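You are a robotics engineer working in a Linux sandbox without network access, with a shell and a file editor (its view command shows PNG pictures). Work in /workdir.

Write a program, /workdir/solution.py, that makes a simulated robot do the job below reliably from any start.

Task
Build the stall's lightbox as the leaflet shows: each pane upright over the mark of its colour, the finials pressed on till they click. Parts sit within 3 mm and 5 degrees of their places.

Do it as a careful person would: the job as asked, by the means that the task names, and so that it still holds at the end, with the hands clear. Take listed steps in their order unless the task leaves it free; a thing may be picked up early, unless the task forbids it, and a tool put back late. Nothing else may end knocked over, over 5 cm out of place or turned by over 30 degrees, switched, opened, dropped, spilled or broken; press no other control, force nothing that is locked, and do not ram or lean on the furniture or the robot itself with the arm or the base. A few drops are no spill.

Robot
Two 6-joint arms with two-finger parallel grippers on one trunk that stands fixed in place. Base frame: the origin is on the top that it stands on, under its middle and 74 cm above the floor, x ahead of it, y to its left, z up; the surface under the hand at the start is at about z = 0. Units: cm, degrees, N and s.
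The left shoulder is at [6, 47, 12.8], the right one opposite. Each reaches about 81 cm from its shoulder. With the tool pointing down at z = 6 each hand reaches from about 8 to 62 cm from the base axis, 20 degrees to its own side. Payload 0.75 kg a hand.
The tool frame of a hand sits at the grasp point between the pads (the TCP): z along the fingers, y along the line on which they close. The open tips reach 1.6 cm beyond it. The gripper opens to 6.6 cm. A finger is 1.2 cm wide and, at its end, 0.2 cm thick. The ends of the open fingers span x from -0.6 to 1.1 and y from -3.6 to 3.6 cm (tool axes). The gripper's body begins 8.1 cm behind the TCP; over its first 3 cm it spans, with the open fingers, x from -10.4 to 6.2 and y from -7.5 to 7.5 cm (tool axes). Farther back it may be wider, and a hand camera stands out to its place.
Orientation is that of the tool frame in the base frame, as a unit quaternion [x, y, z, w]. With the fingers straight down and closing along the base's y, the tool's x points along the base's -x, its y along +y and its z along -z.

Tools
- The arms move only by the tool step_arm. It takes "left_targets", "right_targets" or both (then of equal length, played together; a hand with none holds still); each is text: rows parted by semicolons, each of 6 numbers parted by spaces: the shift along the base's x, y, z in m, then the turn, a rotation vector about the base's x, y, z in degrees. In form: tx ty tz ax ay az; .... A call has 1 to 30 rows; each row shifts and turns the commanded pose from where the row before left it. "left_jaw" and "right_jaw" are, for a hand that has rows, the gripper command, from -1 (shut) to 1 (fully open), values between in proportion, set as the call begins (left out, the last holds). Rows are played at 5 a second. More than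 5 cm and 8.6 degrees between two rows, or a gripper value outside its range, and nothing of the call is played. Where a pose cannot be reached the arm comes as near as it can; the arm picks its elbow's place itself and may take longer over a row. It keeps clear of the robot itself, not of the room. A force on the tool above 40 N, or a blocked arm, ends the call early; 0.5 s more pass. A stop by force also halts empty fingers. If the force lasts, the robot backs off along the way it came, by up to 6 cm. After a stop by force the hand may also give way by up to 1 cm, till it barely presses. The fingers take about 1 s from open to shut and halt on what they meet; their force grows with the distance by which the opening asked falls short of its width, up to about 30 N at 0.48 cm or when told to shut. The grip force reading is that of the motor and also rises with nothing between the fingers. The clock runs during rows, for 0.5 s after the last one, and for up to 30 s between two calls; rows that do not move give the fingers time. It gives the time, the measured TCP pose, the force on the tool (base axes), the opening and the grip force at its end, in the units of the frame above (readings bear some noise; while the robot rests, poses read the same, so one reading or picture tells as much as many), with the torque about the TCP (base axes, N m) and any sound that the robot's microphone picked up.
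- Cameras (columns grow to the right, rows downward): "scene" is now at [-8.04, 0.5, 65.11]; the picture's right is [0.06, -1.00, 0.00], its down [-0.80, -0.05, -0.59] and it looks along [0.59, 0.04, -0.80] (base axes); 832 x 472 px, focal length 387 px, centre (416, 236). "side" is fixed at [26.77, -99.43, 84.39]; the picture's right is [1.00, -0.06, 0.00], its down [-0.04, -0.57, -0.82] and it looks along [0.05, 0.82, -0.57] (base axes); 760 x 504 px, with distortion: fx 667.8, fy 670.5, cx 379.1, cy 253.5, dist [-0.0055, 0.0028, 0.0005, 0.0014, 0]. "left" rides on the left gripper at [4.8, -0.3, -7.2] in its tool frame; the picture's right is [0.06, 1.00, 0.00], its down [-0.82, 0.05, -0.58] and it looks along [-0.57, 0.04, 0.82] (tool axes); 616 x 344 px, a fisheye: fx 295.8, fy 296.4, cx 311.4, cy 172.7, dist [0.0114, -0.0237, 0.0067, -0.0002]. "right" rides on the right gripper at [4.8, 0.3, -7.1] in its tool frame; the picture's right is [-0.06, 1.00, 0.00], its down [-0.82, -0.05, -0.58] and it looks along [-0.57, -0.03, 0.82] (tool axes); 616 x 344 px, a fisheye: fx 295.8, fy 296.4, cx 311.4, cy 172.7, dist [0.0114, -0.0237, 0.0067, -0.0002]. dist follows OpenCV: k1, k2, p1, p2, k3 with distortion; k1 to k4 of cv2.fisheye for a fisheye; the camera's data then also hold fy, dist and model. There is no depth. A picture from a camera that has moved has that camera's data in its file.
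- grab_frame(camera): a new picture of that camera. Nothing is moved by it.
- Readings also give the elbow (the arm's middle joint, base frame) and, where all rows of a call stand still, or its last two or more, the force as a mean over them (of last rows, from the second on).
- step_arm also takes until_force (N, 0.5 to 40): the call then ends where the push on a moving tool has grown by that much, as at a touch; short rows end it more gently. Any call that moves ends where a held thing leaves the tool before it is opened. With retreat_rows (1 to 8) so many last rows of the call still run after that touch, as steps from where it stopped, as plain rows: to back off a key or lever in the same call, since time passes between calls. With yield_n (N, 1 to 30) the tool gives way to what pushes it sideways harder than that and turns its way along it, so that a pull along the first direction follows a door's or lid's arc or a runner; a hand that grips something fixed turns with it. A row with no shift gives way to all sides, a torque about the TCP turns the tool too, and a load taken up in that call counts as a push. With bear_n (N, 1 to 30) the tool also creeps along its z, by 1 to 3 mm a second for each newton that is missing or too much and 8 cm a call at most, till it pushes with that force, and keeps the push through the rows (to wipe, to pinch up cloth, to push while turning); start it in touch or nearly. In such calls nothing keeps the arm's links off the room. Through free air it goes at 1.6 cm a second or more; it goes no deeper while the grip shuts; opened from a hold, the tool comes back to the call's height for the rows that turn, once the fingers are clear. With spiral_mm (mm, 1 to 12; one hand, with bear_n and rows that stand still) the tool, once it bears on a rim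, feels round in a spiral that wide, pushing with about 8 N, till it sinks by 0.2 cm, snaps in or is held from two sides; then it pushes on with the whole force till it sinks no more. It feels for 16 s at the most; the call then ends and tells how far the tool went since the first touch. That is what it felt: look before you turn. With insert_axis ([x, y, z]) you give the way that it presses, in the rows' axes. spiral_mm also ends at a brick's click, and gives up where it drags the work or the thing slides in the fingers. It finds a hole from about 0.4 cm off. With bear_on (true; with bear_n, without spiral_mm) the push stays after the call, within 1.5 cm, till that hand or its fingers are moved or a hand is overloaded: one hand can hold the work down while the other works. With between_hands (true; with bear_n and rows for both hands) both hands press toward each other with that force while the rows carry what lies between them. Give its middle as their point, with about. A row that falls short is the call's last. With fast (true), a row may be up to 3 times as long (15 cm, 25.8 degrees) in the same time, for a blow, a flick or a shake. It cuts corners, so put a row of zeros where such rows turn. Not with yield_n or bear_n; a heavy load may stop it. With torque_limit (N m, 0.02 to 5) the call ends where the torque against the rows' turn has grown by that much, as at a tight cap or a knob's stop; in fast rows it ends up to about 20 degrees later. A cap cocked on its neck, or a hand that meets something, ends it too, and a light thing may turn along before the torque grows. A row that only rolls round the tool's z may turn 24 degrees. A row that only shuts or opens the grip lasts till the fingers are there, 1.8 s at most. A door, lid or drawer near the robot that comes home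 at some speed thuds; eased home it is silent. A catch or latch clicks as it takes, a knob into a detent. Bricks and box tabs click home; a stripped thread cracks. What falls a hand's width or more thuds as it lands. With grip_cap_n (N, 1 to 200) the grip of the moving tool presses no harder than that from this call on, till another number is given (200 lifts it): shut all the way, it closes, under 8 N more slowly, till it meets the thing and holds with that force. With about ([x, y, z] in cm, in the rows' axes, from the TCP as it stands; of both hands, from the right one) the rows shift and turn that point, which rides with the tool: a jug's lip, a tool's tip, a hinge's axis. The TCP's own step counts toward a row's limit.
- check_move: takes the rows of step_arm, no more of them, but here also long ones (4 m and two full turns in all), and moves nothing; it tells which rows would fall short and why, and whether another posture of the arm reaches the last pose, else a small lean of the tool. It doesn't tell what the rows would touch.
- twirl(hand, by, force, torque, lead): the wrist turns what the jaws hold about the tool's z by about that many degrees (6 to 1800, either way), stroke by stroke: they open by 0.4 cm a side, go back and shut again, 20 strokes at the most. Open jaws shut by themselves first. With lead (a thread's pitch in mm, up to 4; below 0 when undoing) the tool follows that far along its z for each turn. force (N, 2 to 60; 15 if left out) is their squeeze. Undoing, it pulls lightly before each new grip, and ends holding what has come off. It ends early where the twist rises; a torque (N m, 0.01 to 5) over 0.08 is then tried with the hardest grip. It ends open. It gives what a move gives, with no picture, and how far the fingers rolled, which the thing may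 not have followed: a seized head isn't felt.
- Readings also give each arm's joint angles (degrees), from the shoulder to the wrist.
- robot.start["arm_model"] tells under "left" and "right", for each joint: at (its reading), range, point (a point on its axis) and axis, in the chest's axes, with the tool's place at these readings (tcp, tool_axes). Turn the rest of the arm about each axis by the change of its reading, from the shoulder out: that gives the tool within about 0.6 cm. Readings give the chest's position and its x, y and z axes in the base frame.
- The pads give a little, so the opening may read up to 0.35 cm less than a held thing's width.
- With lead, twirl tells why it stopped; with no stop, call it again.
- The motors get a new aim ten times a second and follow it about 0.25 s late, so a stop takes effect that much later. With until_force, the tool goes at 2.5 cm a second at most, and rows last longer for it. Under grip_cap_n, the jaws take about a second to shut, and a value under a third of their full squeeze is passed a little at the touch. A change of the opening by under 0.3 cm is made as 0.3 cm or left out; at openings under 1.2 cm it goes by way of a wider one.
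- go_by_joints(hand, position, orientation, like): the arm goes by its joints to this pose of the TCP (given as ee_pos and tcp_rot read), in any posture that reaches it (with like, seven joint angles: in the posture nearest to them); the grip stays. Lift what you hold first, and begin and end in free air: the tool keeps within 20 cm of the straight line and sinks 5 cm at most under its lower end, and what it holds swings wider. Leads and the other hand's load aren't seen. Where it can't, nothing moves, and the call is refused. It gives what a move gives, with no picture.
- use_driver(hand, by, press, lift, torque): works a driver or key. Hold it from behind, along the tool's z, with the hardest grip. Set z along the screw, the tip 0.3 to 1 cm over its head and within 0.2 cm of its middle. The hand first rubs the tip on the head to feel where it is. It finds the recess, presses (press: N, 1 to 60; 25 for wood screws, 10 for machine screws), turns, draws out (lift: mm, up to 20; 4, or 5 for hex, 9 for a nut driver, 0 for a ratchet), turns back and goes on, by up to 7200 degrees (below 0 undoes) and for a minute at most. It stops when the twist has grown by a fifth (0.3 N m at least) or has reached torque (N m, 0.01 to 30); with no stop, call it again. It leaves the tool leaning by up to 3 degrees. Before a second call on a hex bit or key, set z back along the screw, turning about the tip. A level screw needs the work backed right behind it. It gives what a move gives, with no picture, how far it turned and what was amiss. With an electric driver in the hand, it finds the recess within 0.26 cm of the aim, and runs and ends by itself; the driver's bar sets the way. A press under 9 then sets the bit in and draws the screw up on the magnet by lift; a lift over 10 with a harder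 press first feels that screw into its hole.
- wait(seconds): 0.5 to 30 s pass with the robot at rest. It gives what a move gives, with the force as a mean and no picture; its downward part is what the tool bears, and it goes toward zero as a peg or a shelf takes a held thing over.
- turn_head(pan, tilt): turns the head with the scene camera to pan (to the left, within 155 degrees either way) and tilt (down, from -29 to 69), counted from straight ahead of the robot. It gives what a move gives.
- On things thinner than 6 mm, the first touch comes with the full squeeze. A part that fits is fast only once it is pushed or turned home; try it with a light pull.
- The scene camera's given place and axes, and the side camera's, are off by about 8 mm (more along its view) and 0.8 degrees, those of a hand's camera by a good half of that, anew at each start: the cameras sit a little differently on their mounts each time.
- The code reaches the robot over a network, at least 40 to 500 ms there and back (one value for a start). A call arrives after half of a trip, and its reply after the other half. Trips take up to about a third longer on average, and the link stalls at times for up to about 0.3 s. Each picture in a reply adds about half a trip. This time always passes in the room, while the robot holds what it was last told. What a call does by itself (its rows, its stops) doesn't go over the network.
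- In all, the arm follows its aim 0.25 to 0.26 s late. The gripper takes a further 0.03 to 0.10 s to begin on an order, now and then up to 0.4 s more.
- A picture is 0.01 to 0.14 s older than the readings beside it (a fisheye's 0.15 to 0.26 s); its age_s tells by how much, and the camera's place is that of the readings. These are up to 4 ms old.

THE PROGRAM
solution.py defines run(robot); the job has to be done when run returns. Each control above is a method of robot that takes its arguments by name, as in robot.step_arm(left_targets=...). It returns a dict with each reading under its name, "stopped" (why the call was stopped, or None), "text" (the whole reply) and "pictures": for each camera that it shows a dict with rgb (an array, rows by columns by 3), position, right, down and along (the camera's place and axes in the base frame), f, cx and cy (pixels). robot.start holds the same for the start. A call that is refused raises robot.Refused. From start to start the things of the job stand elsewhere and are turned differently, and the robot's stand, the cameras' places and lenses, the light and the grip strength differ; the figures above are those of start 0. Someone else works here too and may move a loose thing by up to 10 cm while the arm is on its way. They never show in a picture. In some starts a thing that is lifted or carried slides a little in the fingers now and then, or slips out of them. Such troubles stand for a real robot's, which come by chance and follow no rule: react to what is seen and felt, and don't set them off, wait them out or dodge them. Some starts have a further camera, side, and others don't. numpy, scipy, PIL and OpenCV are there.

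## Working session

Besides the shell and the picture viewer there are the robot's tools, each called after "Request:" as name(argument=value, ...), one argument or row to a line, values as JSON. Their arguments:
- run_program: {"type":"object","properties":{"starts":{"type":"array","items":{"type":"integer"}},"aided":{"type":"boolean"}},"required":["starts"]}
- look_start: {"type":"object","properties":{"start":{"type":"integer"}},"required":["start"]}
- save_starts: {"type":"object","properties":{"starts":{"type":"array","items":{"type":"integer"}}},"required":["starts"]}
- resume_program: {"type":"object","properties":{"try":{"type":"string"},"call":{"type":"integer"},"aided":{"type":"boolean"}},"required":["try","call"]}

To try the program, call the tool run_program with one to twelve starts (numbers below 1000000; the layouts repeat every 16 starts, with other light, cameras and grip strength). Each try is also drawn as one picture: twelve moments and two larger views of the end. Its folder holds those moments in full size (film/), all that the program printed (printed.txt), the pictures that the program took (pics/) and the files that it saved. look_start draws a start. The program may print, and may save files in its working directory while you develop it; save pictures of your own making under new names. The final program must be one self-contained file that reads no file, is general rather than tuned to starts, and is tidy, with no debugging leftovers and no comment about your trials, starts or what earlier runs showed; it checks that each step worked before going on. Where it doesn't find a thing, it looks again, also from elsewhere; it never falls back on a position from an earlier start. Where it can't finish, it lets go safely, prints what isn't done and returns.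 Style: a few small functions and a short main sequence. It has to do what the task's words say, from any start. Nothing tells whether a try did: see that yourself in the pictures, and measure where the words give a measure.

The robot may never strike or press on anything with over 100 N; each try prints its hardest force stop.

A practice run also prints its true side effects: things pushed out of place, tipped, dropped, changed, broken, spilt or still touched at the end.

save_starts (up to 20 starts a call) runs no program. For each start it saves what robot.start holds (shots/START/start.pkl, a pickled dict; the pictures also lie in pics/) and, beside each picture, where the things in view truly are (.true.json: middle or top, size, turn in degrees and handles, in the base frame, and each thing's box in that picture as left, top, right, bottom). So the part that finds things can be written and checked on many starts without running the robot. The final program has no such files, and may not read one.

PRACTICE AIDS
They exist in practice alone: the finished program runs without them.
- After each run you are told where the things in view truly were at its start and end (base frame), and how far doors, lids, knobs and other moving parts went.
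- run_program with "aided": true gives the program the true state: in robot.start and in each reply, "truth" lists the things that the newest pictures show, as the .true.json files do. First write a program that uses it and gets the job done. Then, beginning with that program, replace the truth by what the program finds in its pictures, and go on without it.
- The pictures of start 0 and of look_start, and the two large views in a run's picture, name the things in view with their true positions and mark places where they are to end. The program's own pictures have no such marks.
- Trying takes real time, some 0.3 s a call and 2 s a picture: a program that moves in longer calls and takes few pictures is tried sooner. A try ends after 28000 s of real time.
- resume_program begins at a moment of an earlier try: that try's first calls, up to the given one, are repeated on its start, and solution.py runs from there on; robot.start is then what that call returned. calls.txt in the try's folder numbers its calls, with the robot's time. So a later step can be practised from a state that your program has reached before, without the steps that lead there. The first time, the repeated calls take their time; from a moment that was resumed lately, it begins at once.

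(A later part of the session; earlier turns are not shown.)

```bash
cd /workdir; cat src/e_bench.py src/f_survey.py
```

```text
# ---------------------------------------------------------------- the workbench

MARGIN = 2.5


class Bench:
    """Both arms and all that is known of the things round them."""

    def __init__(self, robot):
        self.robot = robot
        self.arms = [Arm(robot, name) for name in SIDES]
        self.arms[0].partner, self.arms[1].partner = self.arms[::-1]
        self.plinth, self.parts, self.lost, self.fixtures = Plinth(), [], [], [UNKNOWN]
        self.head = np.eye(4)
        self.random = np.random.default_rng(0)

    def body(self, arm, q=None):
        """The arm's spheres as rows of x, y, z and radius."""
        centres, radii = arm.balls(arm.q if q is None else q)
        return np.c_[centres.reshape(-1, 3), np.tile(radii, len(centres))]

    def building(self, *but):
        return Building([part for part in self.parts if part.placed and part not in but])

    def loose(self):
        return [part for part in self.parts if not part.placed]

    def others(self, but):
        return [self.plinth] + [part for part in self.parts if part is not but]

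    def obstacles(self, *but):
        parts = [box for part in self.parts if part not in but for box in part.boxes()]
        return FLOOR + FURNITURE + [(self.arms[0].foot() @ MAST[0], MAST[1])] + self.fixtures + parts

    def room(self, arm, postures, boxes, gap=None, load=None, balls=None, margin=0.0):
        """For each posture, the distance from the arm and its load to the nearest box or sphere.

        The margin swells all of the arm but its fingers.
        """
        if len(postures) > 60:
            return np.concatenate([self.room(arm, postures[k:k + 60], boxes, gap, load, balls, margin)
                                   for k in range(0, len(postures), 60)])
        centres, radii = arm.balls(postures, gap, load)
        radii = radii + margin * (radii >= 1.5)
        free = box_distance(centres, boxes).min(2)
        if balls is not None:
            free = np.minimum(free, (cdist(centres.reshape(-1, 3), balls[:, :3]) - balls[:, 3] - 1.5).min(1).reshape(free.shape))
        return (free - radii).min(1)

    def apart(self, arm, postures, other_postures, gap):
        """The least distance between the arm and its partner, each in any of its postures."""
        (a, radii), (b, _) = arm.balls(postures, gap), arm.partner.balls(other_postures, gap)
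        return min((cdist(p, r) - radii - radii[:, None]).min() for p in a for r in b)

    def route(self, arm, goal):
        """Corners of a way from the arm's aim to a posture that keeps clear of everything, or None."""
        if slack(goal) < 0:
            return None
        boxes, balls = self.obstacles(arm.held), self.body(arm.partner)
        load = arm.held.balls(arm.grip) if arm.held else None
        ends = np.array([arm.aim, goal])
        at_ends, tips = self.room(arm, ends, boxes, load=load, balls=balls), arm.tool(ends)[:, :3, 3]

        def free(a, b):
            way = np.linspace(a, b, int((np.abs(b - a) * [1, 1, 1, 0.4, 0.4, 0.25]).sum() / 3) + 3)
            if slack(way).min() < min(slack(arm.aim), 0) - 0.5:
                return False
            for part in (way[len(way) // 2::5], way):
                near_end = at_ends - 0.3 + 0.2 * cdist(arm.tool(part)[:, :3, 3], tips)
                if (self.room(arm, part, boxes, load=load, balls=balls) < np.minimum(near_end.min(1), MARGIN)).any():
                    return False
            return True

        def length(way):
            return (np.abs(np.diff(way, axis=0)) * [1, 1, 1, 0.6, 0.6, 0.6]).max(1).sum()

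        if free(*ends):
            return [goal]
        trees = [[ends[:1]], [ends[1:]]]
        for attempt in range(500):
            own, far = trees[attempt % 2], trees[1 - attempt % 2]
            way = own[self.random.integers(len(own)) // 2]
            toward = way[-1] + self.random.uniform(0, 0.7) * (far[0][0] - way[-1]) * self.random.uniform(0, 1, 6)
            via = toward + self.random.normal([0, -5, 0, 0, 0, 0], [7, 9, 12, 10, 12, 10]) * self.random.uniform(0.4, 2)
            via = np.clip(via, JOINT_RANGE[:, 0] + [3, 3, 12, 3, 3, 3], JOINT_RANGE[:, 1] - 3)
            if free(way[-1], via):
                own.append(np.vstack([way, via]))
                for back in sorted(far, key=lambda w: length(np.vstack([w, via])))[:3]:
                    if free(via, back[-1]):
                        whole = list(np.vstack([own[-1], back[::-1]])[::1 - 2 * (attempt % 2)])
                        for k in range(len(whole) - 2, 0, -1):
                            if free(whole[k - 1], whole[k + 1]):
                                del whole[k]
                        return whole[1:]
        return None

    def make_way(self, arm, postures):
        """Parks the other arm if it stands near any of these postures."""
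        load = arm.held.balls(arm.grip) if arm.held else None
        if self.room(arm, postures, [block(1, 1, -99, -98)], OPEN, load, self.body(arm.partner)).min() < 2:
            self.park(arm.partner)

    def travel(self, arm, goal, **options):
        way = self.route(arm, goal)
        if way is None and not arm.partner.held and not self.parked(arm.partner):
            self.park(arm.partner)
            way = self.route(arm, goal)
        if way is None:
            raise Trouble('no free way for the %s arm' % arm.name)
        arm.follow(way, **options)

    def rest_posture(self, arm):
        return joints(arm.side, shift(30, 47 * arm.side, 28) @ DOWN)

    def parked(self, arm):
        return np.abs(arm.aim - self.rest_posture(arm)).max() < 2

    def park(self, arm):
        if not self.parked(arm):
            way = self.route(arm, self.rest_posture(arm))
            if way is None:
                raise Trouble('the %s arm cannot get clear' % arm.name)
            arm.follow(way, opening=None if arm.held else OPEN)

    def look(self, arm):
        """A picture of the arm's camera."""
        picture = self.robot.grab_frame(camera=arm.name)['pictures'][arm.name]
        view = View(picture, arm.tool() @ arm.mount(), np.r_[[0.25] * 3, [0.6] * 3], arm)
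        view.balls = self.body(arm.partner)
        view.cover_fingers(arm.mount(), arm.gap)
        if arm.gap > OPEN - 0.2:
            arm.open_view = copy.copy(view)
        return view

    def align(self, view):
        """Shifts a view till what has been built stands out best in it."""
        building, loose = self.building(), self.loose()
        if sum(len(points) for points, _, _ in outline(view, building, loose)) > 60:
            search([view], building, loose, np.eye(3, 6) * 0.35, (0.4, 0.25))
            view.pose = inv(building.pose) @ view.pose

    def visible(self, arm, postures, points, boxes):
        """Which share of the points the camera of an open hand would see from each posture."""
        view, shares = copy.copy(arm.open_view), []
        view.balls = self.body(arm.partner)
        for view.pose in arm.tool(postures) @ arm.mount():
            shares.append(view.shows(points, boxes).mean())
        return np.array(shares)

    def overview(self):
        """A picture of the scene camera, its pose fitted to the plinth once that is known."""
        picture = self.robot.grab_frame(camera='scene')['pictures']['scene']
        view = View(picture, self.head @ camera_pose(picture), np.r_[0.8, 0.8, 0.8, 0.8, 0.8, 0.8])
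        view.balls = np.vstack([self.body(arm) for arm in self.arms])
        return view

    def viewpoints(self, arm, target, distances, elevations, aside=10):
        """Postures in which the arm's camera looks at a point and the arm is clear of things."""
        stands = np.array([turn(0, -90 - e) @ shift(z=-d) @ turn(2, roll) @ turn(0, -aside)
                           for e in elevations for d in distances for roll in range(0, 360, 45)])
        cameras = shift(*target) @ turn(2, np.arange(0, 360, 12.0))[:, None] @ stands
        q = arm.posture(cameras.reshape(-1, 4, 4) @ inv(arm.mount()))
        q = q[slack(q) > 4]
        return q[self.room(arm, q, self.obstacles(), OPEN) > 2] if len(q) else q

    def look_at(self, points, direction, distances, arms):
        """A picture of these points from about this direction, by the one of these arms that sees them best."""
        target, boxes = points.mean(0), [box for part in self.parts for box in part.boxes()]
        elevations, options = np.minimum(90 - angle(direction, Z) + np.array([-12, 0, 12]), 85), []
        for arm in (arm for arm in arms if not arm.held):
            q = self.viewpoints(arm, target, distances, elevations, 14)
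            rays = (arm.tool(q) @ arm.mount())[:, :3, 3] - target
            cost = (norm(rays, axis=1) / 15 + angle(rays, direction) / 25 + 2 / slack(q) + np.abs(q - arm.aim).max(1) / 200
                    - 4 * self.visible(arm, q, points, boxes) + self.random.uniform(0, 0.3, len(q)))
            options += [(c, arm, posture) for c, posture in zip(cost, q)]
        for _, arm, posture in sorted(options, key=lambda option: option[0])[:6]:
            with contextlib.suppress(Trouble):
                self.make_way(arm, posture[None])
                self.travel(arm, posture, opening=OPEN)
                return self.look(arm)
        raise Trouble('no camera gets a view of the spot')

    def inspect(self, points, direction, distances):
        """A list with a picture of these points, its pose fitted to what has been built; empty if none is to be had."""
        try:
            view = self.look_at(points, direction, distances, self.arms)
        except Trouble:
            return []
        self.align(view)
        adjust([view], [self.building()], self.loose())
        return [view]


# ---------------------------------------------------------------- finding things

def patches(view, paint, z, step=0.25, extent=(30, 60)):
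    """Connected patches of a paint, as seen on level z: an array of x and y for each, largest first."""
    cells = grid(step, *extent, 0) + [0, 0, z]
    pixels = view.pixels(cells)
    mask = (sample(view.painted(paint), pixels) > 0.5) & view.frames(pixels)
    count, labels = cv2.connectedComponents(np.uint8(mask).reshape(2 * int(extent[0] / step) + 1, -1))
    return sorted((cells[labels.ravel() == k, :2] for k in range(1, count)), key=len, reverse=True)


def square_pose(patch):
    """Pose of the smallest rectangle round a patch, turned by at most 45 degrees."""
    centre, _, yaw = cv2.minAreaRect(np.float32(patch))
    return shift(*centre) @ turn(2, (yaw + 45) % 90 - 45)


def find_plinth(bench):
    """Sets the plinth's frame from a scene picture; False if that does not show it."""
    view = bench.overview()
    view.pose, view.spread = shift(-35) @ view.pose, FIXED
    candidates = []
    for patch in patches(view, 'red', PLINTH_TOP)[:5]:
        plinth = Plinth()
        plinth.pose, plinth.spread = square_pose(patch), np.r_[2, 2, 2, 0.01, 0.01, 5]
        search([view], plinth, [], np.vstack([np.diag([1.2, 1.2, 0, 0, 0, 2]), np.r_[1.5 * view.pose[:3, 2], 0, 0, 0]]), (0.5, 0.3, 0.25))
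        adjust([view], [plinth], reaches=(3, 2))
        candidates.append(plinth)
    best = max(candidates, key=lambda p: p.support, default=None)
    if best is None or best.fit < 0.4:
        return False
    bench.head = inv(best.pose) @ shift(-35)
    # What lifts the plinth off the table is the camera's error along its view, which the arms do not share.
    for arm in bench.arms:
        arm.base = inv(shift(*-view.pose[:3, 2] * best.pose[2, 3] / view.pose[2, 2]) @ best.pose) @ shift(-35)
    return True


def sight_plinth(bench, view):
    """Keeps a camera pose that was fitted to the plinth, for the calibration of its arm."""
    if bench.plinth.support > 60 and bench.plinth.fit > 0.6:
        view.arm.sightings.append((view.arm.q, view.pose, view.doubt))
        calibrate(view.arm)
        return True
    return False


def sight_fingers(arm, view):
    own = copy.copy(view)
    own.pose, own.spread, own.balls, own.fingers = np.eye(4), FIXED, np.zeros((0, 4)), 0 * view.fingers
    tips = Fingertips(inv(arm.nominal_mount), arm.gap)
    search([own], tips, [], np.diag([0.5, 0.5, 1, 0, 0, 0]), (0.3, 0.2, 0.12))
    adjust([own], [tips], reaches=(8, 4, 2))
    if tips.fit > 0.7:
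        arm.finger_sightings = [(tips.pose, tips.doubt)]


def calibrate_on_plinth(bench, arm):
    """Shows the plinth to the arm's camera from postures that differ widely, and returns these views."""
    options = bench.viewpoints(arm, (0, 0, PLINTH_TOP), (26, 29, 32), (45, 55, 65, 75), 14)
    options = options[bench.room(arm, options, FLOOR, balls=bench.body(arm.partner)) > 5]
    been, views = [arm.aim], []
    for _ in range(8):
        apart = cdist(options * [2, 1, 1, 1, 1, 1], np.array(been) * [2, 1, 1, 1, 1, 1])
        been.append(options[(np.minimum(apart.min(1), 70) - 0.3 * apart[:, -1]).argmax() if been[1:] else apart.argmin()])
        bench.travel(arm, been[-1])
        view = bench.look(arm)
        seems = Plinth()
        search([view], seems, [], np.diag([1.5, 1.5, 0, 0, 0, 2]), (0.5, 0.4, 0.3))
        view.pose, view.spread = inv(seems.pose) @ view.pose, np.r_[1, 1, 1, 3, 3, 3]
        adjust([view], [bench.plinth], reaches=(8, 5, 3, 2))
        sight_fingers(arm, view)
        if sight_plinth(bench, view):
            views.append(view)
        if len(views) >= 4 and arm.finger_sightings:
            return views
    raise Trouble('the %s camera could not be calibrated' % arm.name)


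def tour(bench):
    """Pictures of all the room in which parts may lie."""
    views = []
    for side in (1, -1):
        for x, y, z, slant in ((-13, 10, 1, 0.3), (-12, 27, 1, 0.3), (3, 28, 2, 0.2), (4, 26, 7, 0.9)):
            direction = np.array([-slant, 0, 1]) + bench.random.normal(0, 0.1, 3)
            views += bench.inspect(grid(4, 8, 12, 0) + [x, side * y, z], direction, (27, 32))
    for arm in bench.arms:
        bench.park(arm)
    return views + [bench.overview()]


def retrace(bench):
    """Pictures of where the parts that were lost were last seen, and of the ground there."""
    views = []
    for part, aside in itertools.product(bench.lost, (-0.5, 0.5)):
        below = grid(4, 8, 8, 0) + part.middle * [1, 1, 0] + 2 * Z
        views += bench.inspect(np.vstack([below, cuboid(part.boxes()[0])]), np.array([-0.4, aside, 1]), (25, 30))
    return views


def read_marks(views):
    """The colour of the mark on each side of the plinth."""
    seen = []
    for Q in QUARTERS:
        points = apply(Q, grid(1, 0, 2, 0) + [6.59, 0, PLINTH_TOP])
        seen.append(np.median(np.vstack([sample(v.rgb, v.pixels(points))[v.shows(points)] for v in views]), axis=0))
    return min(itertools.permutations(COLOURS),
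               key=lambda order: norm(np.diff(np.log(np.divide(seen, [PAINTS[colour][1][2] for colour in order])))))


# Points in a part that show one paint from most sides; the first is looked for first.
SIGNS = {
    'roof': [((0, 0, 4.2), 'brass')] + [((x, y, 0.6), 'red') for x in (-6.6, 0, 6.6) for y in (-6.6, 6.6)],
    'pane': [((0, y, z), None) for z in (11.9, 7, 2.6) for y in (-4.6, 4.6)],
    'post': [((x, x, z), 'wood') for z in (8, 4, 13) for x in (-0.5, 0.5)] + [((0, 0, 15), 'brass')],
    'candle': [((0, 0, 5.5), 'flame')],
    'finial': [((0, 0, 1.2), 'brass')],
}
# Points beside a part that do not show that paint.
BESIDE = {
    'roof': [(x, y, 0.6) for x, y in ((-9, 0), (9, 0), (0, -9), (0, 9))],
    'pane': [(0, y, z) for y, z in ((-6, 11), (6, 11), (-6, 5), (6, 5), (-3, 13.7), (3, 13.7))],
    'post': [(x, y, 8) for x, y in ((-2, 0), (2, 0), (0, -2), (0, 2))],
    'candle': [(x, y, 5.5) for x, y in ((-1.5, 0), (1.5, 0), (0, -1.5), (0, 1.5))],
    'finial': [(0, -2, 1.2), (0, 2, 1.2), (0, 0, -1), (0, 0, 3.4)],
}
KIT = [('roof', None, 1)] + [('pane', colour, 1) for colour in COLOURS] + [('post', None, 4), ('finial', None, 4), ('candle', None, 1)]
SURE, LIKELY = 0.78, 0.6


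def merit(part):
    return part.standing + part.fit / 2


def lying(kind):
    return shift(z=WIDTH[kind] / 2) @ turn(1, 90)


def ground(points, others):
    """The height of the table, the board, the plinth or the lightbox's roof at each point."""
    slabs = FLOOR + [box for other in others if other.placed for box in other.boxes() if box[1][0] > 7]
    return np.max([(np.abs(points - T[:3, 3]) < half)[:, :2].all(1) * (T[2, 3] + half[2]) for T, half in slabs], axis=0)


def paint_at(views, points, paint):
    """How well the views that frame each point agree that it has this paint."""
    total, count = 0, 2
    for view in views:
        pixels = view.pixels(points)
        weight = view.frames(pixels)
        total, count = total + weight * sample(view.painted(paint, 1.5), pixels), count + weight
    return total / count


def sharpest(views, points, boxes, count=5):
    """The views that show these points largest."""
    size = [view.shows(points, boxes).mean() * view.focal[0] / norm(points.mean(0) - view.eye) for view in views]
    return [views[k] for k in np.argsort(size)[::-1][:count] if size[k] > 0]


def without(view, boxes):
    """The view with these boxes masked out."""
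    view = copy.copy(view)
    view.fingers = view.fingers.copy()
    for T, half in boxes:
        corners = cuboid((T, half + 0.3))
        if angle(corners - view.eye, view.pose[:3, 2]).max() < 75:
            cv2.fillConvexPoly(view.fingers, cv2.convexHull(np.int32(view.pixels(corners))), 1)
    return view


def hunches(views, kind, colour, others):
    """Where the paint suggests such a part: for each of the likeliest spots, the poses that it may have there."""
    signs = [(np.array(point, float), paint or colour) for point, paint in SIGNS[kind]]
    cells, poses = grid(0.5, 32, 52, 0) - 11 * X, []
    cells = cells[box_distance(cells + 2 * Z, FURNITURE[1:]).min(1) > 0.5]
    cells[:, 2] = ground(cells, others)
    taken = [box for other in others for box in other.boxes()]
    views = [without(view, taken) for view in views]
    for attitude in [np.eye(4)] + [lying(kind)] * (kind != 'roof'):
        anchor = apply(attitude, signs[0][0])
        spots = cells[box_distance(cells + anchor[2] * Z, taken).min(1) > 0.4]
        spots = spots[np.argsort(-paint_at(views, spots + anchor[2] * Z, signs[0][1]))[:800]]
        yaws = np.arange(0, 360, 15.0 if signs[1:] else 30.0 if attitude[2, 2] < 0.5 else 360)
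        poses.append((nudge(np.c_[spots, 0 * spots])[:, None] @ turn(2, yaws) @ shift(*-anchor[:2]) @ attitude).reshape(-1, 4, 4))
    poses = np.vstack(poses)
    score = np.mean([paint_at(views, apply(poses, [point])[:, 0], paint) for point, paint in signs], axis=0)
    score -= 0.7 * np.mean([paint_at(views, apply(poses, [point])[:, 0], signs[len(signs) // 2][1]) for point in BESIDE[kind]], axis=0)
    middles = apply(poses, [np.mean([point for point, _ in signs], axis=0)])[:, 0]
    score[box_distance(middles * [1, 1, 0] + 2 * Z, FURNITURE[1:]).min(1) < 1] = 0
    for _ in range(4):
        best = score.argmax()
        if score[best] < 0.05:
            return
        yield poses[best]
        score[norm(middles - middles[best], axis=1) < 1.8] = 0


def variants(kind, pose, others):
    """Poses that are easily taken for this one."""
    if kind in ('roof', 'pane'):
        return [pose]
    if kind == 'post':
        return pose @ turn(2, np.arange(-30, 60, 15.0))
    sign = np.array(SIGNS[kind][0][0], float)
    spot = apply(pose, sign)[None] * [1, 1, 0]
    spot = shift(*spot[0, :2], ground(spot, others)[0])
    lies = turn(2, np.arange(0, 360, 30.0)) @ shift(-sign[2]) @ lying(kind)
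    return spot @ np.vstack([lies, [np.eye(4)]])


def swings(part, sizes):
    """Shifts of these sizes along x, y and z, and turns round them about the part's middle."""
    lever = part.pose[:3, 3] - part.middle
    return np.block([[np.eye(3), np.zeros((3, 3))], [np.cross(np.radians(np.eye(3)), lever), np.eye(3)]]) * np.c_[sizes]


def pin_down(views, kind, colour, pose, others):
    """The part that fits the views best near this pose; `standing` tells how well it stands out."""
    trials = [Part(kind, T, colour) for T in variants(kind, pose, others)]
    corners = np.vstack([cuboid(box) for box in trials[-1].boxes()])
    views = sharpest(views, corners, [box for other in others for box in other.boxes()])
    shifts = nudge(np.pad(grid(0.25, 1, 1, 0), ((0, 0), (0, 3))))
    for part in trials:
        scores = contrast(views, part, others, shifts @ part.pose, 0.3)
        part.pose, part.standing = shifts[scores.argmax()] @ part.pose, scores.max()
    trials = sorted(trials, key=lambda part: -part.standing)[:3]
    for part in trials:
        tilt = 7 if kind == 'candle' else 3
        part.spread = np.r_[0.4, 0.4, 0.2 if kind in ('candle', 'roof') else 0.06, tilt, tilt, 10]
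        search(views, part, others, swings(part, part.spread), (0.5, 0.3, 0.2))
        adjust([copy.copy(view) for view in views], [part], others, (4, 2))
        part.standing = contrast(views, part, others, part.pose[None], 0.3)[0]
    return max(trials, key=merit)


def find(bench, views, kind, colour):
    """The likeliest part of this kind that is not yet known, or None."""
    others = bench.others(None)
    found = [pin_down(views, kind, colour, part.pose, others) for part in bench.lost if (part.kind, part.colour) == (kind, colour)]
    for pose in hunches(views, kind, colour, others):
        part = pin_down(views, kind, colour, pose, others)
        if box_distance(part.middle, [box for other in others for box in other.boxes()]).min() > 0.15:
            found.append(part)
            if merit(part) > SURE:
                break
    return max(found, key=merit, default=None)


def stripes(view, post, others):
    """For each face of a post: 1 if the view shows a groove's brass floor on it, -1 if it shows none, else 0."""
    verdicts, boxes = np.zeros(4), [box for other in others for box in other.boxes()]
    heights = np.arange(3.5, 14, 0.5)
    spine = apply(post.pose, np.outer(heights, Z))
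    if norm(spine.mean(0) - view.eye) > 32 or view.shows(spine, boxes).mean() < 0.3:
        return verdicts
    seems = Part('post', post.pose)
    search([view], seems, others, np.diag([0.3, 0.3, 0, 0, 0, 0]), (0.4, 0.25))
    for k, face in enumerate(seems.pose @ QUARTERS):
        points = apply(face, [[0.8, y, z] for z in heights for y in np.linspace(-0.6, 0.6, 9)])
        rows = view.shows(points, boxes).reshape(-1, 9).all(1)
        if abs(heading(apply(inv(face), view.eye))) < 25 and rows.sum() > 4:
            rgb = sample(view.rgb, view.pixels(points)).reshape(-1, 9, 3)[rows] + 0.02
            blue = np.median(np.log(rgb[..., 2] / rgb[..., 0]), axis=0)
            dip = min(blue[:2].max(), blue[-2:].max()) - blue[3:6].min()
            verdicts[k] = 1 * (dip > 0.45) - 1 * (dip < 0.15)
    return verdicts


def find_grooves(bench, views, post):
    """Looks at a post's faces till it is known which two have the grooves, and turns its frame to match."""
    others = bench.others(post)
    for attempt in range(6):
        post.pose = pin_down(views, 'post', None, post.pose, others).pose
        verdicts = sum(stripes(view, post, others) for view in views)
        verdicts = np.sign(verdicts - np.roll(verdicts, 2))
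        if verdicts.all():
            post.pose = post.pose @ QUARTERS[(verdicts + np.roll(verdicts, -1)).argmax()]
            post.examined = True
            return
        faces = (post.pose @ QUARTERS)[verdicts == 0]
        face = faces[np.argmax(faces[:, :3, 0] @ unit(np.array([-20, 0, 40]) - post.pose[:3, 3]) + attempt * bench.random.random(len(faces)))]
        aside = 0.25 * np.sign(face[0, 1]) * (-1) ** (attempt + 1)
        views += bench.inspect(apply(face, grid(1, 0, 0, 4) + [1, 0, 10]), face[:3, :3] @ [1, aside, 0.8], (17, 21, 25))
    raise Trouble('the grooves of a post cannot be made out')


def take_stock(bench):
    """Looks for the parts whose whereabouts are not known."""
    def missing():
        return [(kind, colour) for kind, colour, count in KIT
                for _ in range(count - sum((part.kind, part.colour) == (kind, colour) for part in bench.parts))]

    views = []
    for look_round, enough in ((retrace, SURE), (tour, LIKELY)):
        views += look_round(bench) if missing() else []
        for kind, colour in missing() if views else []:
            part = find(bench, views, kind, colour)
            if part and merit(part) < SURE:
                views += bench.inspect(cuboid(part.boxes()[0]), np.array([-0.7, 0, 1]), (24, 29))
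                part = find(bench, views, kind, colour)
            if part and merit(part) > enough:
                bench.parts.append(part)
    if missing():
        raise Trouble('the %s cannot be found' % Part(missing()[0][0], None, missing()[0][1]))
    bench.lost = []
    if bench.fixtures[0] is UNKNOWN:
        bench.fixtures = [(part.pose @ HOLDERS[part.kind][0], HOLDERS[part.kind][1]) for part in bench.parts if part.kind in HOLDERS]
    for post in [part for part in bench.parts if part.kind == 'post' and not part.examined]:
        find_grooves(bench, views, post)
```

```bash
cd /workdir; cat src/g_plan.py src/i_main.py dev/full.py dev/dbg.py
```

```text
# ---------------------------------------------------------------- choosing a hand and a grasp

def grasps(points, azimuths, tilts, depth, cost, skews=(0,)):
    """Tool poses in a part's frame that pinch it at these points, and what it costs to place it so.

    A skewed grasp serves only to move a part that lies in a tight spot.
    """
    rows = list(itertools.product(points, skews, azimuths, tilts))
    return (np.array([shift(*p) @ turn(0, s) @ turn(2, a) @ turn(1, t) @ DOWN @ shift(-PAD, 0, -depth) for p, s, a, t in rows]),
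            np.array([np.inf if s else cost(p, abs(t)) for p, s, _, t in rows]))


def up_to(limit):
    return range(-limit, limit + 1, 10)


ROUND = range(0, 360, 20)
GRASPS = {
    'candle': grasps([(0, 0, 3)], ROUND, up_to(70), 0.3, lambda p, t: t / 40),
    'post': grasps([(0, 0, z) for z in (5, 7, 9, 11, 13)], range(0, 360, 90), up_to(90), 0.3, lambda p, t: p[2] / 8 + t / 80),
    'pane': grasps([(0, y, z) for y in (-3.2, -1.6, 0, 1.6, 3.2) for z in (8.5, 10, 11.3)], (90, 270), up_to(80), 0.2,
                   lambda p, t: abs(p[1]) / 5 + t / 60 + ((p[2] - 8.5) / 2.5) ** 2),
    'roof': grasps([(0, 0, 4.3)], ROUND, up_to(40), 0.6, lambda p, t: t / 20),
    'finial': grasps([(0, 0, 1.2)], (0, 180), up_to(140), 1.1, lambda p, t: abs(t - 50) / 40 + max(t - 90, 0), (0, -25, 25, 90)),
}
ASTRIDE, STRADDLE = grasps([(0, 0, 2.3)], ROUND, up_to(30), 1.65, lambda p, t: t / 15), 0.8
# For each kind: the opening to reach for it, the turns that leave it the same,
# and how far over its joint it arrives.
OPENING = {'candle': 6.2, 'post': 3.4, 'pane': 2.2, 'roof': 4.6, 'finial': 3.2}
SYMMETRY = {'candle': ROUND, 'post': (0,), 'pane': (0, 180), 'roof': range(0, 360, 90), 'finial': ROUND}
HOVER = {'candle': 1.5, 'post': 1.5, 'pane': PIN + 1, 'roof': 1.5, 'finial': 1.5}
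BACK, LIFT, LET_GO = shift(z=-6), shift(z=3.5), 1.4
DETOUR = 1.5

# A place for a part: `entry` is how far over it the part first meets what takes it.
Place = collections.namedtuple('Place', 'kind colour pose entry')
# `early` is how far over the goal a pane is let go, to slide down its grooves. Without a place, the
# part is only set down at the goal. With `giver`, a grasp and a pose, the other hand brings it first.
Plan = collections.namedtuple('Plan', 'cost arm part grasp place goal early giver', defaults=(0, None))
NO_PLAN = Plan(np.inf, *[None] * 5)


def rate(bench, arm, part, stations, gaps):
    """The cost of each row of tool poses that one arm is to pass through; infinite where it cannot."""
    q = arm.posture(np.stack(stations, 1))
    spare = slack(q).min(1)
    cost = np.where((spare > 2.5) & (np.abs(np.diff(q, axis=1)).max((1, 2)) < 45), 4 / spare, np.inf)
    boxes, tightest = bench.obstacles(part), np.full(len(q), 9.0)
    for k, gap in enumerate(gaps):
        good = np.flatnonzero(np.isfinite(cost))
        if len(good):
            floor, room = (bench.room(arm, q[good, k], some, gap, margin=0.6) for some in (FLOOR, boxes[len(FLOOR):]))
            cost[good[(room <= 0) | (floor < -0.1)]] = np.inf
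            tightest[good] = np.minimum(tightest[good], np.abs(room))
    return cost + 1 / (tightest + 0.4)


def rate_picks(bench, arm, part, poses, grasp):
    """The cost of each grasp with which the arm may take the part at each of these poses: (poses, grasps)."""
    clear = (box_distance(apply(grasp, HAND_BALLS[:, :3]), BLOCKS[part.kind]).min(2) - HAND_BALLS[:, 3]).min(1) > 0.5
    at = (np.array(poses)[:, None] @ grasp).reshape(-1, 4, 4)
    cost = rate(bench, arm, part, [at, at @ BACK, LIFT @ at], (OPENING[part.kind], OPEN, WIDTH[part.kind]))
    return np.where(clear, cost.reshape(len(poses), -1), np.inf)


def holds(bench, arm, part):
    """The grasps with which the arm has the part or may take it, and what each costs."""
    if arm.held:
        return inv(arm.grip)[None], np.zeros(1)
    grasp, cost = GRASPS[part.kind]
    return grasp, rate_picks(bench, arm, part, [part.pose], grasp)[0] + np.isinf(cost) + (np.inf if arm.partner.held else 0)


def placings(bench, arm, part, places, grasp, cost):
    """For each grasp, the best plan to bring the part, held so, into one of the places."""
    width, options, costs = WIDTH[part.kind], [], []
    for place in places:
        for spin, early in itertools.product(SYMMETRY[part.kind], (0, 1, 2, 3) if part.kind == 'pane' else (0,)):
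            at = place.pose @ turn(2, spin) @ grasp
            heights = (place.entry + HOVER[part.kind], early, (place.entry + early) / 2)
            costs.append(cost + early / 2 + rate(bench, arm, part, [shift(z=z) @ at for z in heights] + [shift(z=early) @ at @ BACK],
                                                 (width, width + LET_GO, width, width + LET_GO)))
            options.append((place, place.pose @ turn(2, spin), early))
    return [Plan(c.min(), arm, part, G, *options[c.argmin()]) for G, c in zip(grasp, np.transpose(costs))]


def handover(bench, part, grasp, pick_costs, endings):
    """The best plan in which one hand takes the part and passes it to the hand that places it."""
    taker, balls = endings[0].arm, hand_balls(OPENING[part.kind])
    giver, middle = taker.partner, BLOCKS[part.kind][0][0]
    meetings = np.array([shift(x, y, z) @ turn(2, yaw) @ turn(0, lean) @ inv(middle) for x in (-16, -8) for y in (-12, 0, 12)
                         for z in (20, 28) for yaw in range(0, 360, 30) for lean in (-40, 0, 40)])
    meetings = meetings[box_distance(apply(meetings, part.balls(np.eye(4))[:, :3]), bench.obstacles(part)).min((1, 2)) > 4]
    pairs = []
    for ending in sorted(endings, key=lambda plan: plan.cost)[:30]:
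        for k in np.argsort(pick_costs)[:150]:
            apart = (cdist(apply(grasp[k], balls[:, :3]), apply(ending.grasp, balls[:, :3])) - balls[:, 3] - balls[:, 3:]).min()
            if apart > 1 and np.isfinite(ending.cost + pick_costs[k]):
                pairs.append((ending.cost + pick_costs[k] + 1 / apart, k, ending))
    best = NO_PLAN
    for cost, k, ending in sorted(pairs, key=lambda pair: pair[0])[:25]:
        hands = ((giver, meetings @ grasp[k]), (taker, meetings @ ending.grasp))
        total = cost + DETOUR + sum(rate(bench, arm, part, [at, at @ BACK], (OPEN, OPEN)) - 0.3 for arm, at in hands)
        for m in np.argsort(total)[:5]:
            q = [arm.posture(np.array([at[m], at[m] @ BACK])) for arm, at in hands]
            if total[m] < best.cost and bench.apart(giver, *q, OPENING[part.kind]) > 0.8:
                best = ending._replace(cost=total[m], part=part, giver=(grasp[k], meetings[m]))
    return best


def set_down(bench, part, starts, endings):
    """The best plan to set the part down on a free spot from which it can be placed."""
    upright = part.origin[2, 2] > 0.7 and part.kind not in HOLDERS
    level = shift(z=BOARD_TOP) @ (np.eye(4) if upright else lying(part.kind))
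    spots = np.array([shift(x, y) @ turn(2, yaw) @ level for x in (-13, -6, 1) for y in range(-24, 25, 6) for yaw in range(0, 360, 30)])
    balls = part.balls(np.eye(4))
    room = box_distance(apply(spots, balls[:, :3]), bench.obstacles(part)[len(FLOOR):]).min(2) - balls[:, 3]
    spots, best = spots[room.min(1) > 2.5], NO_PLAN

    def costs_there(arm, grasp, cost):
        """The cheapest of these grasps that come from above at the spots, and what they cost at each."""
        cost = np.where((level @ grasp)[:, 2, 2] < -0.4, cost, np.inf)
        few = np.argsort(cost)[:max(1, min(12, np.isfinite(cost).sum()))]
        return grasp[few], cost[few] + rate_picks(bench, arm, part, spots, grasp[few])

    if len(spots):
        onward = np.min([costs_there(arm, GRASPS[part.kind][0], [plan.cost for plan in endings[arm]])[1].min(1) for arm in bench.arms], axis=0)
        for arm in bench.arms:
            grasp, cost = costs_there(arm, *starts[arm])
            total = cost + onward[:, None] + DETOUR
            s, g = np.unravel_index(total.argmin(), total.shape)
            if total[s, g] < best.cost:
                best = Plan(total[s, g], arm, part, grasp[g], None, spots[s])
    return best


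def next_parts(bench, places):
    """The parts that may go next: one that is in a hand or stands in the way at a place, or else any that fits."""
    fitting = [part for part in bench.loose() if any((place.kind, place.colour) == (part.kind, part.colour) for place in places)]
    astray = [part for part in fitting if norm(part.middle[:2]) < 10 and part.middle[2] > PLINTH_TOP]
    return [arm.held for arm in bench.arms if arm.held] or astray or fitting


def choose(bench, places):
    """The best plan that takes a part to one of these places, or nearer to it."""
    options, cases, known = [NO_PLAN], [], {}
    for part in next_parts(bench, places):
        own = [place for place in places if place.colour == part.colour]
        if part.colour not in known:
            known[part.colour] = {arm: placings(bench, arm, part, own, *GRASPS[part.kind]) for arm in bench.arms}
        starts, endings = {arm: holds(bench, arm, part) for arm in bench.arms}, known[part.colour]
        cases.append((part, starts, endings))
        for arm, (grasp, cost) in starts.items():
            plans = placings(bench, arm, part, own, grasp, cost) if arm.held else endings[arm]
            # A grip with which the part has failed to go in is less and less worth keeping.
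            doubt = DETOUR * max(part.tries - 1, 0) ** 2 * bool(arm.held)
            options += [plan._replace(cost=plan.cost + extra + doubt, part=part) for plan, extra in zip(plans, cost)]
    for part, starts, endings in cases:
        if min(plan.cost for plan in options) > min(plan.cost for arm in bench.arms for plan in endings[arm]) + DETOUR + 1:
            if part.kind in HOLDERS:
                options += [handover(bench, part, *starts[arm.partner], endings[arm]) for arm in bench.arms]
            if part.kind not in HOLDERS or part.kind == 'post' and np.isinf([plan.cost for plan in options]).all():
                options.append(set_down(bench, part, starts, endings))
    best = min(options, key=lambda plan: plan.cost)
    if not np.isfinite(best.cost):
        raise Trouble('no hand can bring a %s to its place' % places[0].kind)
    return best


# ---------------------------------------------------------------- the job

def get_bearings(bench):
    """Finds the plinth, calibrates both arms on it, and returns the colours of its marks."""
    for arm in bench.arms:
        arm.follow([bench.rest_posture(arm)])
    for pan, tilt in ((0, 55), (15, 50), (-15, 60), (0, 45)):
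        bench.robot.turn_head(pan=pan, tilt=tilt)
        if find_plinth(bench):
            break
    else:
        raise Trouble('the plinth cannot be found')
    views = []
    for arm in bench.arms:
        views += calibrate_on_plinth(bench, arm)
        bench.park(arm)
    return read_marks(views)


def leaflet(marks):
    """The steps in their order; the places of one step may be filled in any order."""
    far_first = CORNERS[[1, 2, 0, 3]]
    on_pin = shift(z=TENON + POST_BODY + ROOF_PLATE)
    panes = [Place('pane', colour, Q @ shift(PITCH, 0, PLINTH_TOP), POST_BODY) for Q, colour in zip(QUARTERS, marks)]
    return ([[Place('candle', None, shift(z=PLINTH_TOP), 0.8)]]
            + [[Place('post', None, corner, TENON)] for corner in far_first]
            + [panes, [Place('roof', None, shift(z=EAVES), PIN)]]
            + [[Place('finial', None, on_pin @ corner, PIN - ROOF_PLATE)] for corner in far_first])


def recover(bench):
    """Gets the hands clear of things after a setback; a part that is still held stays in its hand."""
    for arm in bench.arms:
        with contextlib.suppress(Trouble):
            if arm.held:
                arm.jaws(0)
                check_grip(bench, arm)
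        with contextlib.suppress(Trouble):
            if arm.held and not arm.partner.held:
                lift(bench, arm)
            elif arm.at_work:
                let_go(arm)


def fill(bench, places):
    """Brings parts into these places, and tries again after each setback."""
    for _ in range(11 + 3 * len(places)):
        try:
            take_stock(bench)
            plan = choose(bench, places)
            fetch(bench, plan)
            if plan.place is None:
                put_down(bench, plan.arm, plan.goal)
                continue
            put_in(bench, plan)
            places = [place for place in places if place is not plan.place]
            if not places:
                return
        except Trouble as trouble:
            print('Setback: %s.' % trouble)
            recover(bench)
    raise Trouble('a %s could not be put in' % places[0].kind)


def stand_back(bench):
    """Puts back what a hand still holds, and parks both arms."""
    for arm in bench.arms:
        with contextlib.suppress(Trouble):
            if arm.held:
                put_down(bench, arm, arm.held.origin)
    for arm in bench.arms:
        with contextlib.suppress(Trouble):
            bench.park(arm)


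def run(robot):
    bench = Bench(robot)
    try:
        for places in leaflet(get_bearings(bench)):
            fill(bench, places)
        print('The lightbox is built.')
    except Trouble as trouble:
        done = collections.Counter(part.kind for part in bench.parts if part.placed)
        todo = collections.Counter(kind for kind, _, count in KIT for _ in range(count)) - done
        print('Gave up: %s. Not in place: %s.' % (trouble, ', '.join('%d x %s' % (n, kind) for kind, n in todo.items())))
    stand_back(bench)

_choose,_recover,_fill,_find,_stock,_grooves,_put_in,_splay,_bear=choose,recover,fill,find,take_stock,find_grooves,put_in,splay,bear_down
def choose(bench,places):
    t0=time.process_time(); p=_choose(bench,places); T=p.goal@p.grasp
    print('JOB #%d %s %s'%(bench.robot.n,p.part,p.part.pose[:3,3]),p.arm.name,'giver' if p.giver else '','setdown' if p.place is None else '','held' if any(a.held for a in bench.arms) else '','cost %.1f z %.1f tilt %+.0f az %.0f early %d t=%.0f cpu %.0f'%(p.cost,p.grasp[2,3],angle(T[:3,2],-Z)*np.sign(T[2,0]),heading(T[:3,2]),p.early,bench.robot.t,time.process_time()-t0),flush=True)
    return p
def recover(bench):
    import traceback
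    print('   in','/'.join(f.name for f in traceback.extract_tb(sys.exc_info()[2])[1:]),'#%d'%bench.robot.n,[(a.name,a.gap,str(a.held)) for a in bench.arms],flush=True); _recover(bench)
def take_stock(bench):
    keep(bench,'step',DBG['marks'],DBG['step'],sys._getframe(1).f_locals['places']); _stock(bench)
def find(b,views,kind,colour):
    p=_find(b,views,kind,colour)
    if DBG.get('seen')!=b.robot.n: DBG['seen']=b.robot.n; keep(b,'tour',[light(v) for v in views],b.robot.start.get('truth'))
    print('   found',kind,colour,p and '%.2f'%merit(p),p and (true_near(b,p) if b.robot.truth else p.pose[:3,3])); return p
def find_grooves(bench,views,post):
    n=len(views); _grooves(bench,views,post); print('   grooves',len(views)-n,true_near(bench,post) if bench.robot.truth else heading(post.pose[:,0]))
def put_in(bench,plan):
    _put_in(bench,plan); print('DONE',plan.part,tru(bench,plan.part) if bench.robot.truth else '','t=%.0f'%bench.robot.t,flush=True)
def splay(bench,plan,views):
    s=_splay(bench,plan,views); print('   splay %.2f'%s); return s
def bear_down(arm):
    T,q,aim,n=arm.tool(),arm.q,arm.aim,arm.robot.n; _bear(arm)
    J=np.array([gap_between(arm.tool(),arm.tool(arm.q+0.01*e))/0.01 for e in np.eye(6)]).T
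    print('   pressed',arm.name,'held' if arm.held else 'astride',arm.force,arm.clicked,'steps',arm.robot.n-n,'moved',gap_between(T,arm.tool()),'lag',arm.aim-arm.q,'tau',arm.force@J[:3]*0.573)
import resource
RESUME=None
LAST=99
WATCH=3600
def run(robot):
    watchdog(WATCH); t0=time.time()
    if RESUME: bench,(marks,first,places)=resume(robot,RESUME); DBG['bench']=bench
    else:
        bench=DBG['bench']=begin(robot); first=0; places=None
    try:
        if not RESUME: marks=get_bearings(bench); print(marks,'t=%.0f'%bench.robot.t)
        for k,step in list(enumerate(leaflet(marks)))[first:LAST]:
            DBG['marks'],DBG['step']=marks,k
            fill(bench,places if places and k==first else step)
        print('The lightbox is built.')
    except Trouble as trouble: print('Gave up:',trouble)
    stand_back(bench); print('END t=%.0f real %.0f cpu %.0f MB %d'%(bench.robot.t,time.time()-t0,time.process_time(),resource.getrusage(0).ru_maxrss/1024))


# ======== practice-only helpers
import pickle, time, faulthandler, threading, os, sys
np.set_printoptions(suppress=True,linewidth=200,precision=2)
def watchdog(seconds):
    def bark():
        print('WATCHDOG', flush=True); faulthandler.dump_traceback(file=sys.stdout); sys.stdout.flush()
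        import _thread; _thread.interrupt_main()
        k=threading.Timer(20, lambda: os._exit(3)); k.daemon=True; k.start()
    t = threading.Timer(seconds, bark); t.daemon = True; t.start(); return t
class Spy:
    def __init__(s,robot): s.r=robot; s.start=robot.start; s.Refused=robot.Refused; s.last=robot.start; s.n=0; s.truth=robot.start.get('truth'); s.t=0; s.log=[]
    def __getattr__(s,k):
        if k=='C': return None
        f=getattr(s.r,k)
        def g(**a):
            r=f(**a); s.n+=1; s.truth=r.get('truth',s.truth); s.t=r.get('time_s',s.t)
            if 'time_s' in r:
                s.last=r
                extra=[l for l in r['text'].split('\n') if not l.startswith(('time_s','left_','right_','chest','head','left joints','right joints'))]
                if extra or r['stopped']: print('   #%d t=%.0f'%(s.n,s.t),r['stopped'] or '',extra)
            return r
        return g
def true_things(bench,name):
    tr=bench.robot.truth; C=np.array(bench.robot.C)
    return [(np.array(t['centre'])-[C[0],C[1],0],t['yaw'],t['tilt']) for t in tr if name in t['name']]
def true_near(bench,part):
    c=apply(part.pose,[0,0,{'post':8.05,'pane':6.25,'roof':2.7,'finial':1.3,'candle':3.35}[part.kind]])
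    L=true_things(bench,part.kind)
    if not L: return 'no truth'
    t=min(L,key=lambda t:norm(t[0]-c))
    return '%s true %s yaw %d tilt %d | est-true %s yaw %.1f tilt %.1f'%(part,t[0],t[1],t[2],c-t[0],heading(part.pose[:,0]),angle(part.pose[:3,2],Z))
def snap(bench,view,things,label='',s=1.5):
    bench.snaps=getattr(bench,'snaps',0)+1
    cv2.imwrite('s%03d_%s.jpg'%(bench.snaps,label.replace(' ','_')),draw(view,things,[bench.plinth]+bench.parts,s=s,label='%d %s'%(bench.snaps,label)),[cv2.IMWRITE_JPEG_QUALITY,88])
class Pk(pickle.Pickler):
    def persistent_id(s,o):
        if isinstance(o,type) and o.__module__=='<run_path>': return o.__name__
        if isinstance(o,Spy): return 'None'
        if isinstance(o,np.ndarray) and o.dtype==np.float32 and o.ndim==3: return 'blank'
def keep(bench,label,*objs):
    bench.kept=getattr(bench,'kept',0)+1
    with open('k%03d_%s_c%d.pkl'%(bench.kept,label,bench.robot.n),'wb') as f: Pk(f).dump((bench,bench.robot.truth,getattr(bench.robot,'C',None),objs))
def truth_parts(bench):
    out=[]
    for t in bench.robot.start['truth']:
        k=t['name'].split()[-1]
        if k not in BLOCKS: continue
        c=np.array(t['centre'])-[bench.robot.C[0],bench.robot.C[1],0]
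        if k=='finial': T=shift(*c)@turn(2,t['yaw']-90)@turn(1,90)@shift(z=-1.3)
        else: T=shift(*c)@turn(2,t['yaw']+(90 if k=='pane' else 0))@shift(z=-t['size'][2]/2)
        out.append(Part(k,T,t['name'].split()[0] if k=='pane' else None))
    return out
def begin(robot):
    spy=Spy(robot); bench=Bench(spy)
    if spy.truth: spy.C=[t for t in spy.truth if 'plinth' in t['name']][0]['centre']
    return bench
class Upk(pickle.Unpickler):
    def persistent_load(s,n): return None if n=='None' else np.zeros((344,616,3),'f4') if n=='blank' else globals()[n]
def resume(robot,path):
    bench,truth,C,objs=Upk(open(path,'rb')).load()
    spy=Spy(robot); spy.C=C; spy.truth=spy.truth or truth; spy.n=int(path.split('_c')[-1][:-4]); bench.robot=spy
    for a in bench.arms:
        a.robot=spy
        if getattr(a,'open_view',None) is None: a.open_view=View(pickle.load(open('/workdir/shots/0/start.pkl','rb'))['pictures'][a.name],a.tool()@a.mount(),np.ones(6),a); a.open_view.cover_fingers(a.mount(),OPEN)
    return bench,objs
def tru(bench,part):
    c=apply(part.pose,[0,0,{'post':8.05,'pane':6.25,'roof':2.7,'finial':1.3,'candle':3.35}[part.kind]])
    return min(true_things(bench,part.kind),key=lambda t:norm(t[0]-c))
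_adjust=adjust; DBG=dict(bench=None,tag='',snap=True)
class PkV(Pk):
    pass
def light(v):
    v=copy.copy(v); v.maps={}; return v
def adjust(views,things,others=(),reaches=(6,3,2)):
    b=DBG['bench']; real=[t for t in things if isinstance(t,Part)]
    if b is None or not real or sys._getframe(1).f_code.co_name not in ('sight','measure'): return _adjust(views,things,others,reaches)
    before=[t.pose for t in list(views)+list(things)]; _adjust(views,things,others,reaches); p=real[0]
    who=sys._getframe(2).f_code.co_name; b.snaps=getattr(b,'snaps',0)+1
    print(' [%d] #%d %s %s fit %.2f/%d moved %s'%(b.snaps,b.robot.n,who,true_near(b,p) if b.robot.truth else '%s at %s'%(p,p.pose[:3,3]),p.fit,p.support,gap_between(before[len(views)+list(things).index(p)],p.pose)))
    ims=[draw(v,things,[b.plinth]+b.parts,s=1,label='%d %s %s'%(b.snaps,who,v.arm.name if v.arm else 'scene'))[:344,:616] for v in views]
    cv2.imwrite('s%03d_%s.jpg'%(b.snaps,p.kind),np.hstack(ims),[cv2.IMWRITE_JPEG_QUALITY,85])
    vs=[light(v) for v in views]
    for v,T in zip(vs,before): v.fitted=v.pose; v.pose=T
    with open('v%03d_%s.pkl'%(b.snaps,p.kind),'wb') as f: Pk(f).dump((b,b.robot.truth,getattr(b.robot,'C',None) if b.robot.truth else None,(vs,list(things),before[len(views):])))
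_vinit=View.__init__
def vinit(self,picture,pose,spread,arm=None):
    _vinit(self,picture,pose,spread,arm); b=DBG['bench']
    if b: self.tag='%03d_%s'%(b.robot.n+1,arm.name if arm else 'scene')
View.__init__=vinit
def _pid(s,o):
    if isinstance(o,type) and o.__module__=='<run_path>': return o.__name__
    if isinstance(o,Spy): return 'None'
    if isinstance(o,np.ndarray) and o.dtype==np.float32 and o.ndim>=2 and o.size>1e5: return 'blank'
Pk.persistent_id=_pid
```

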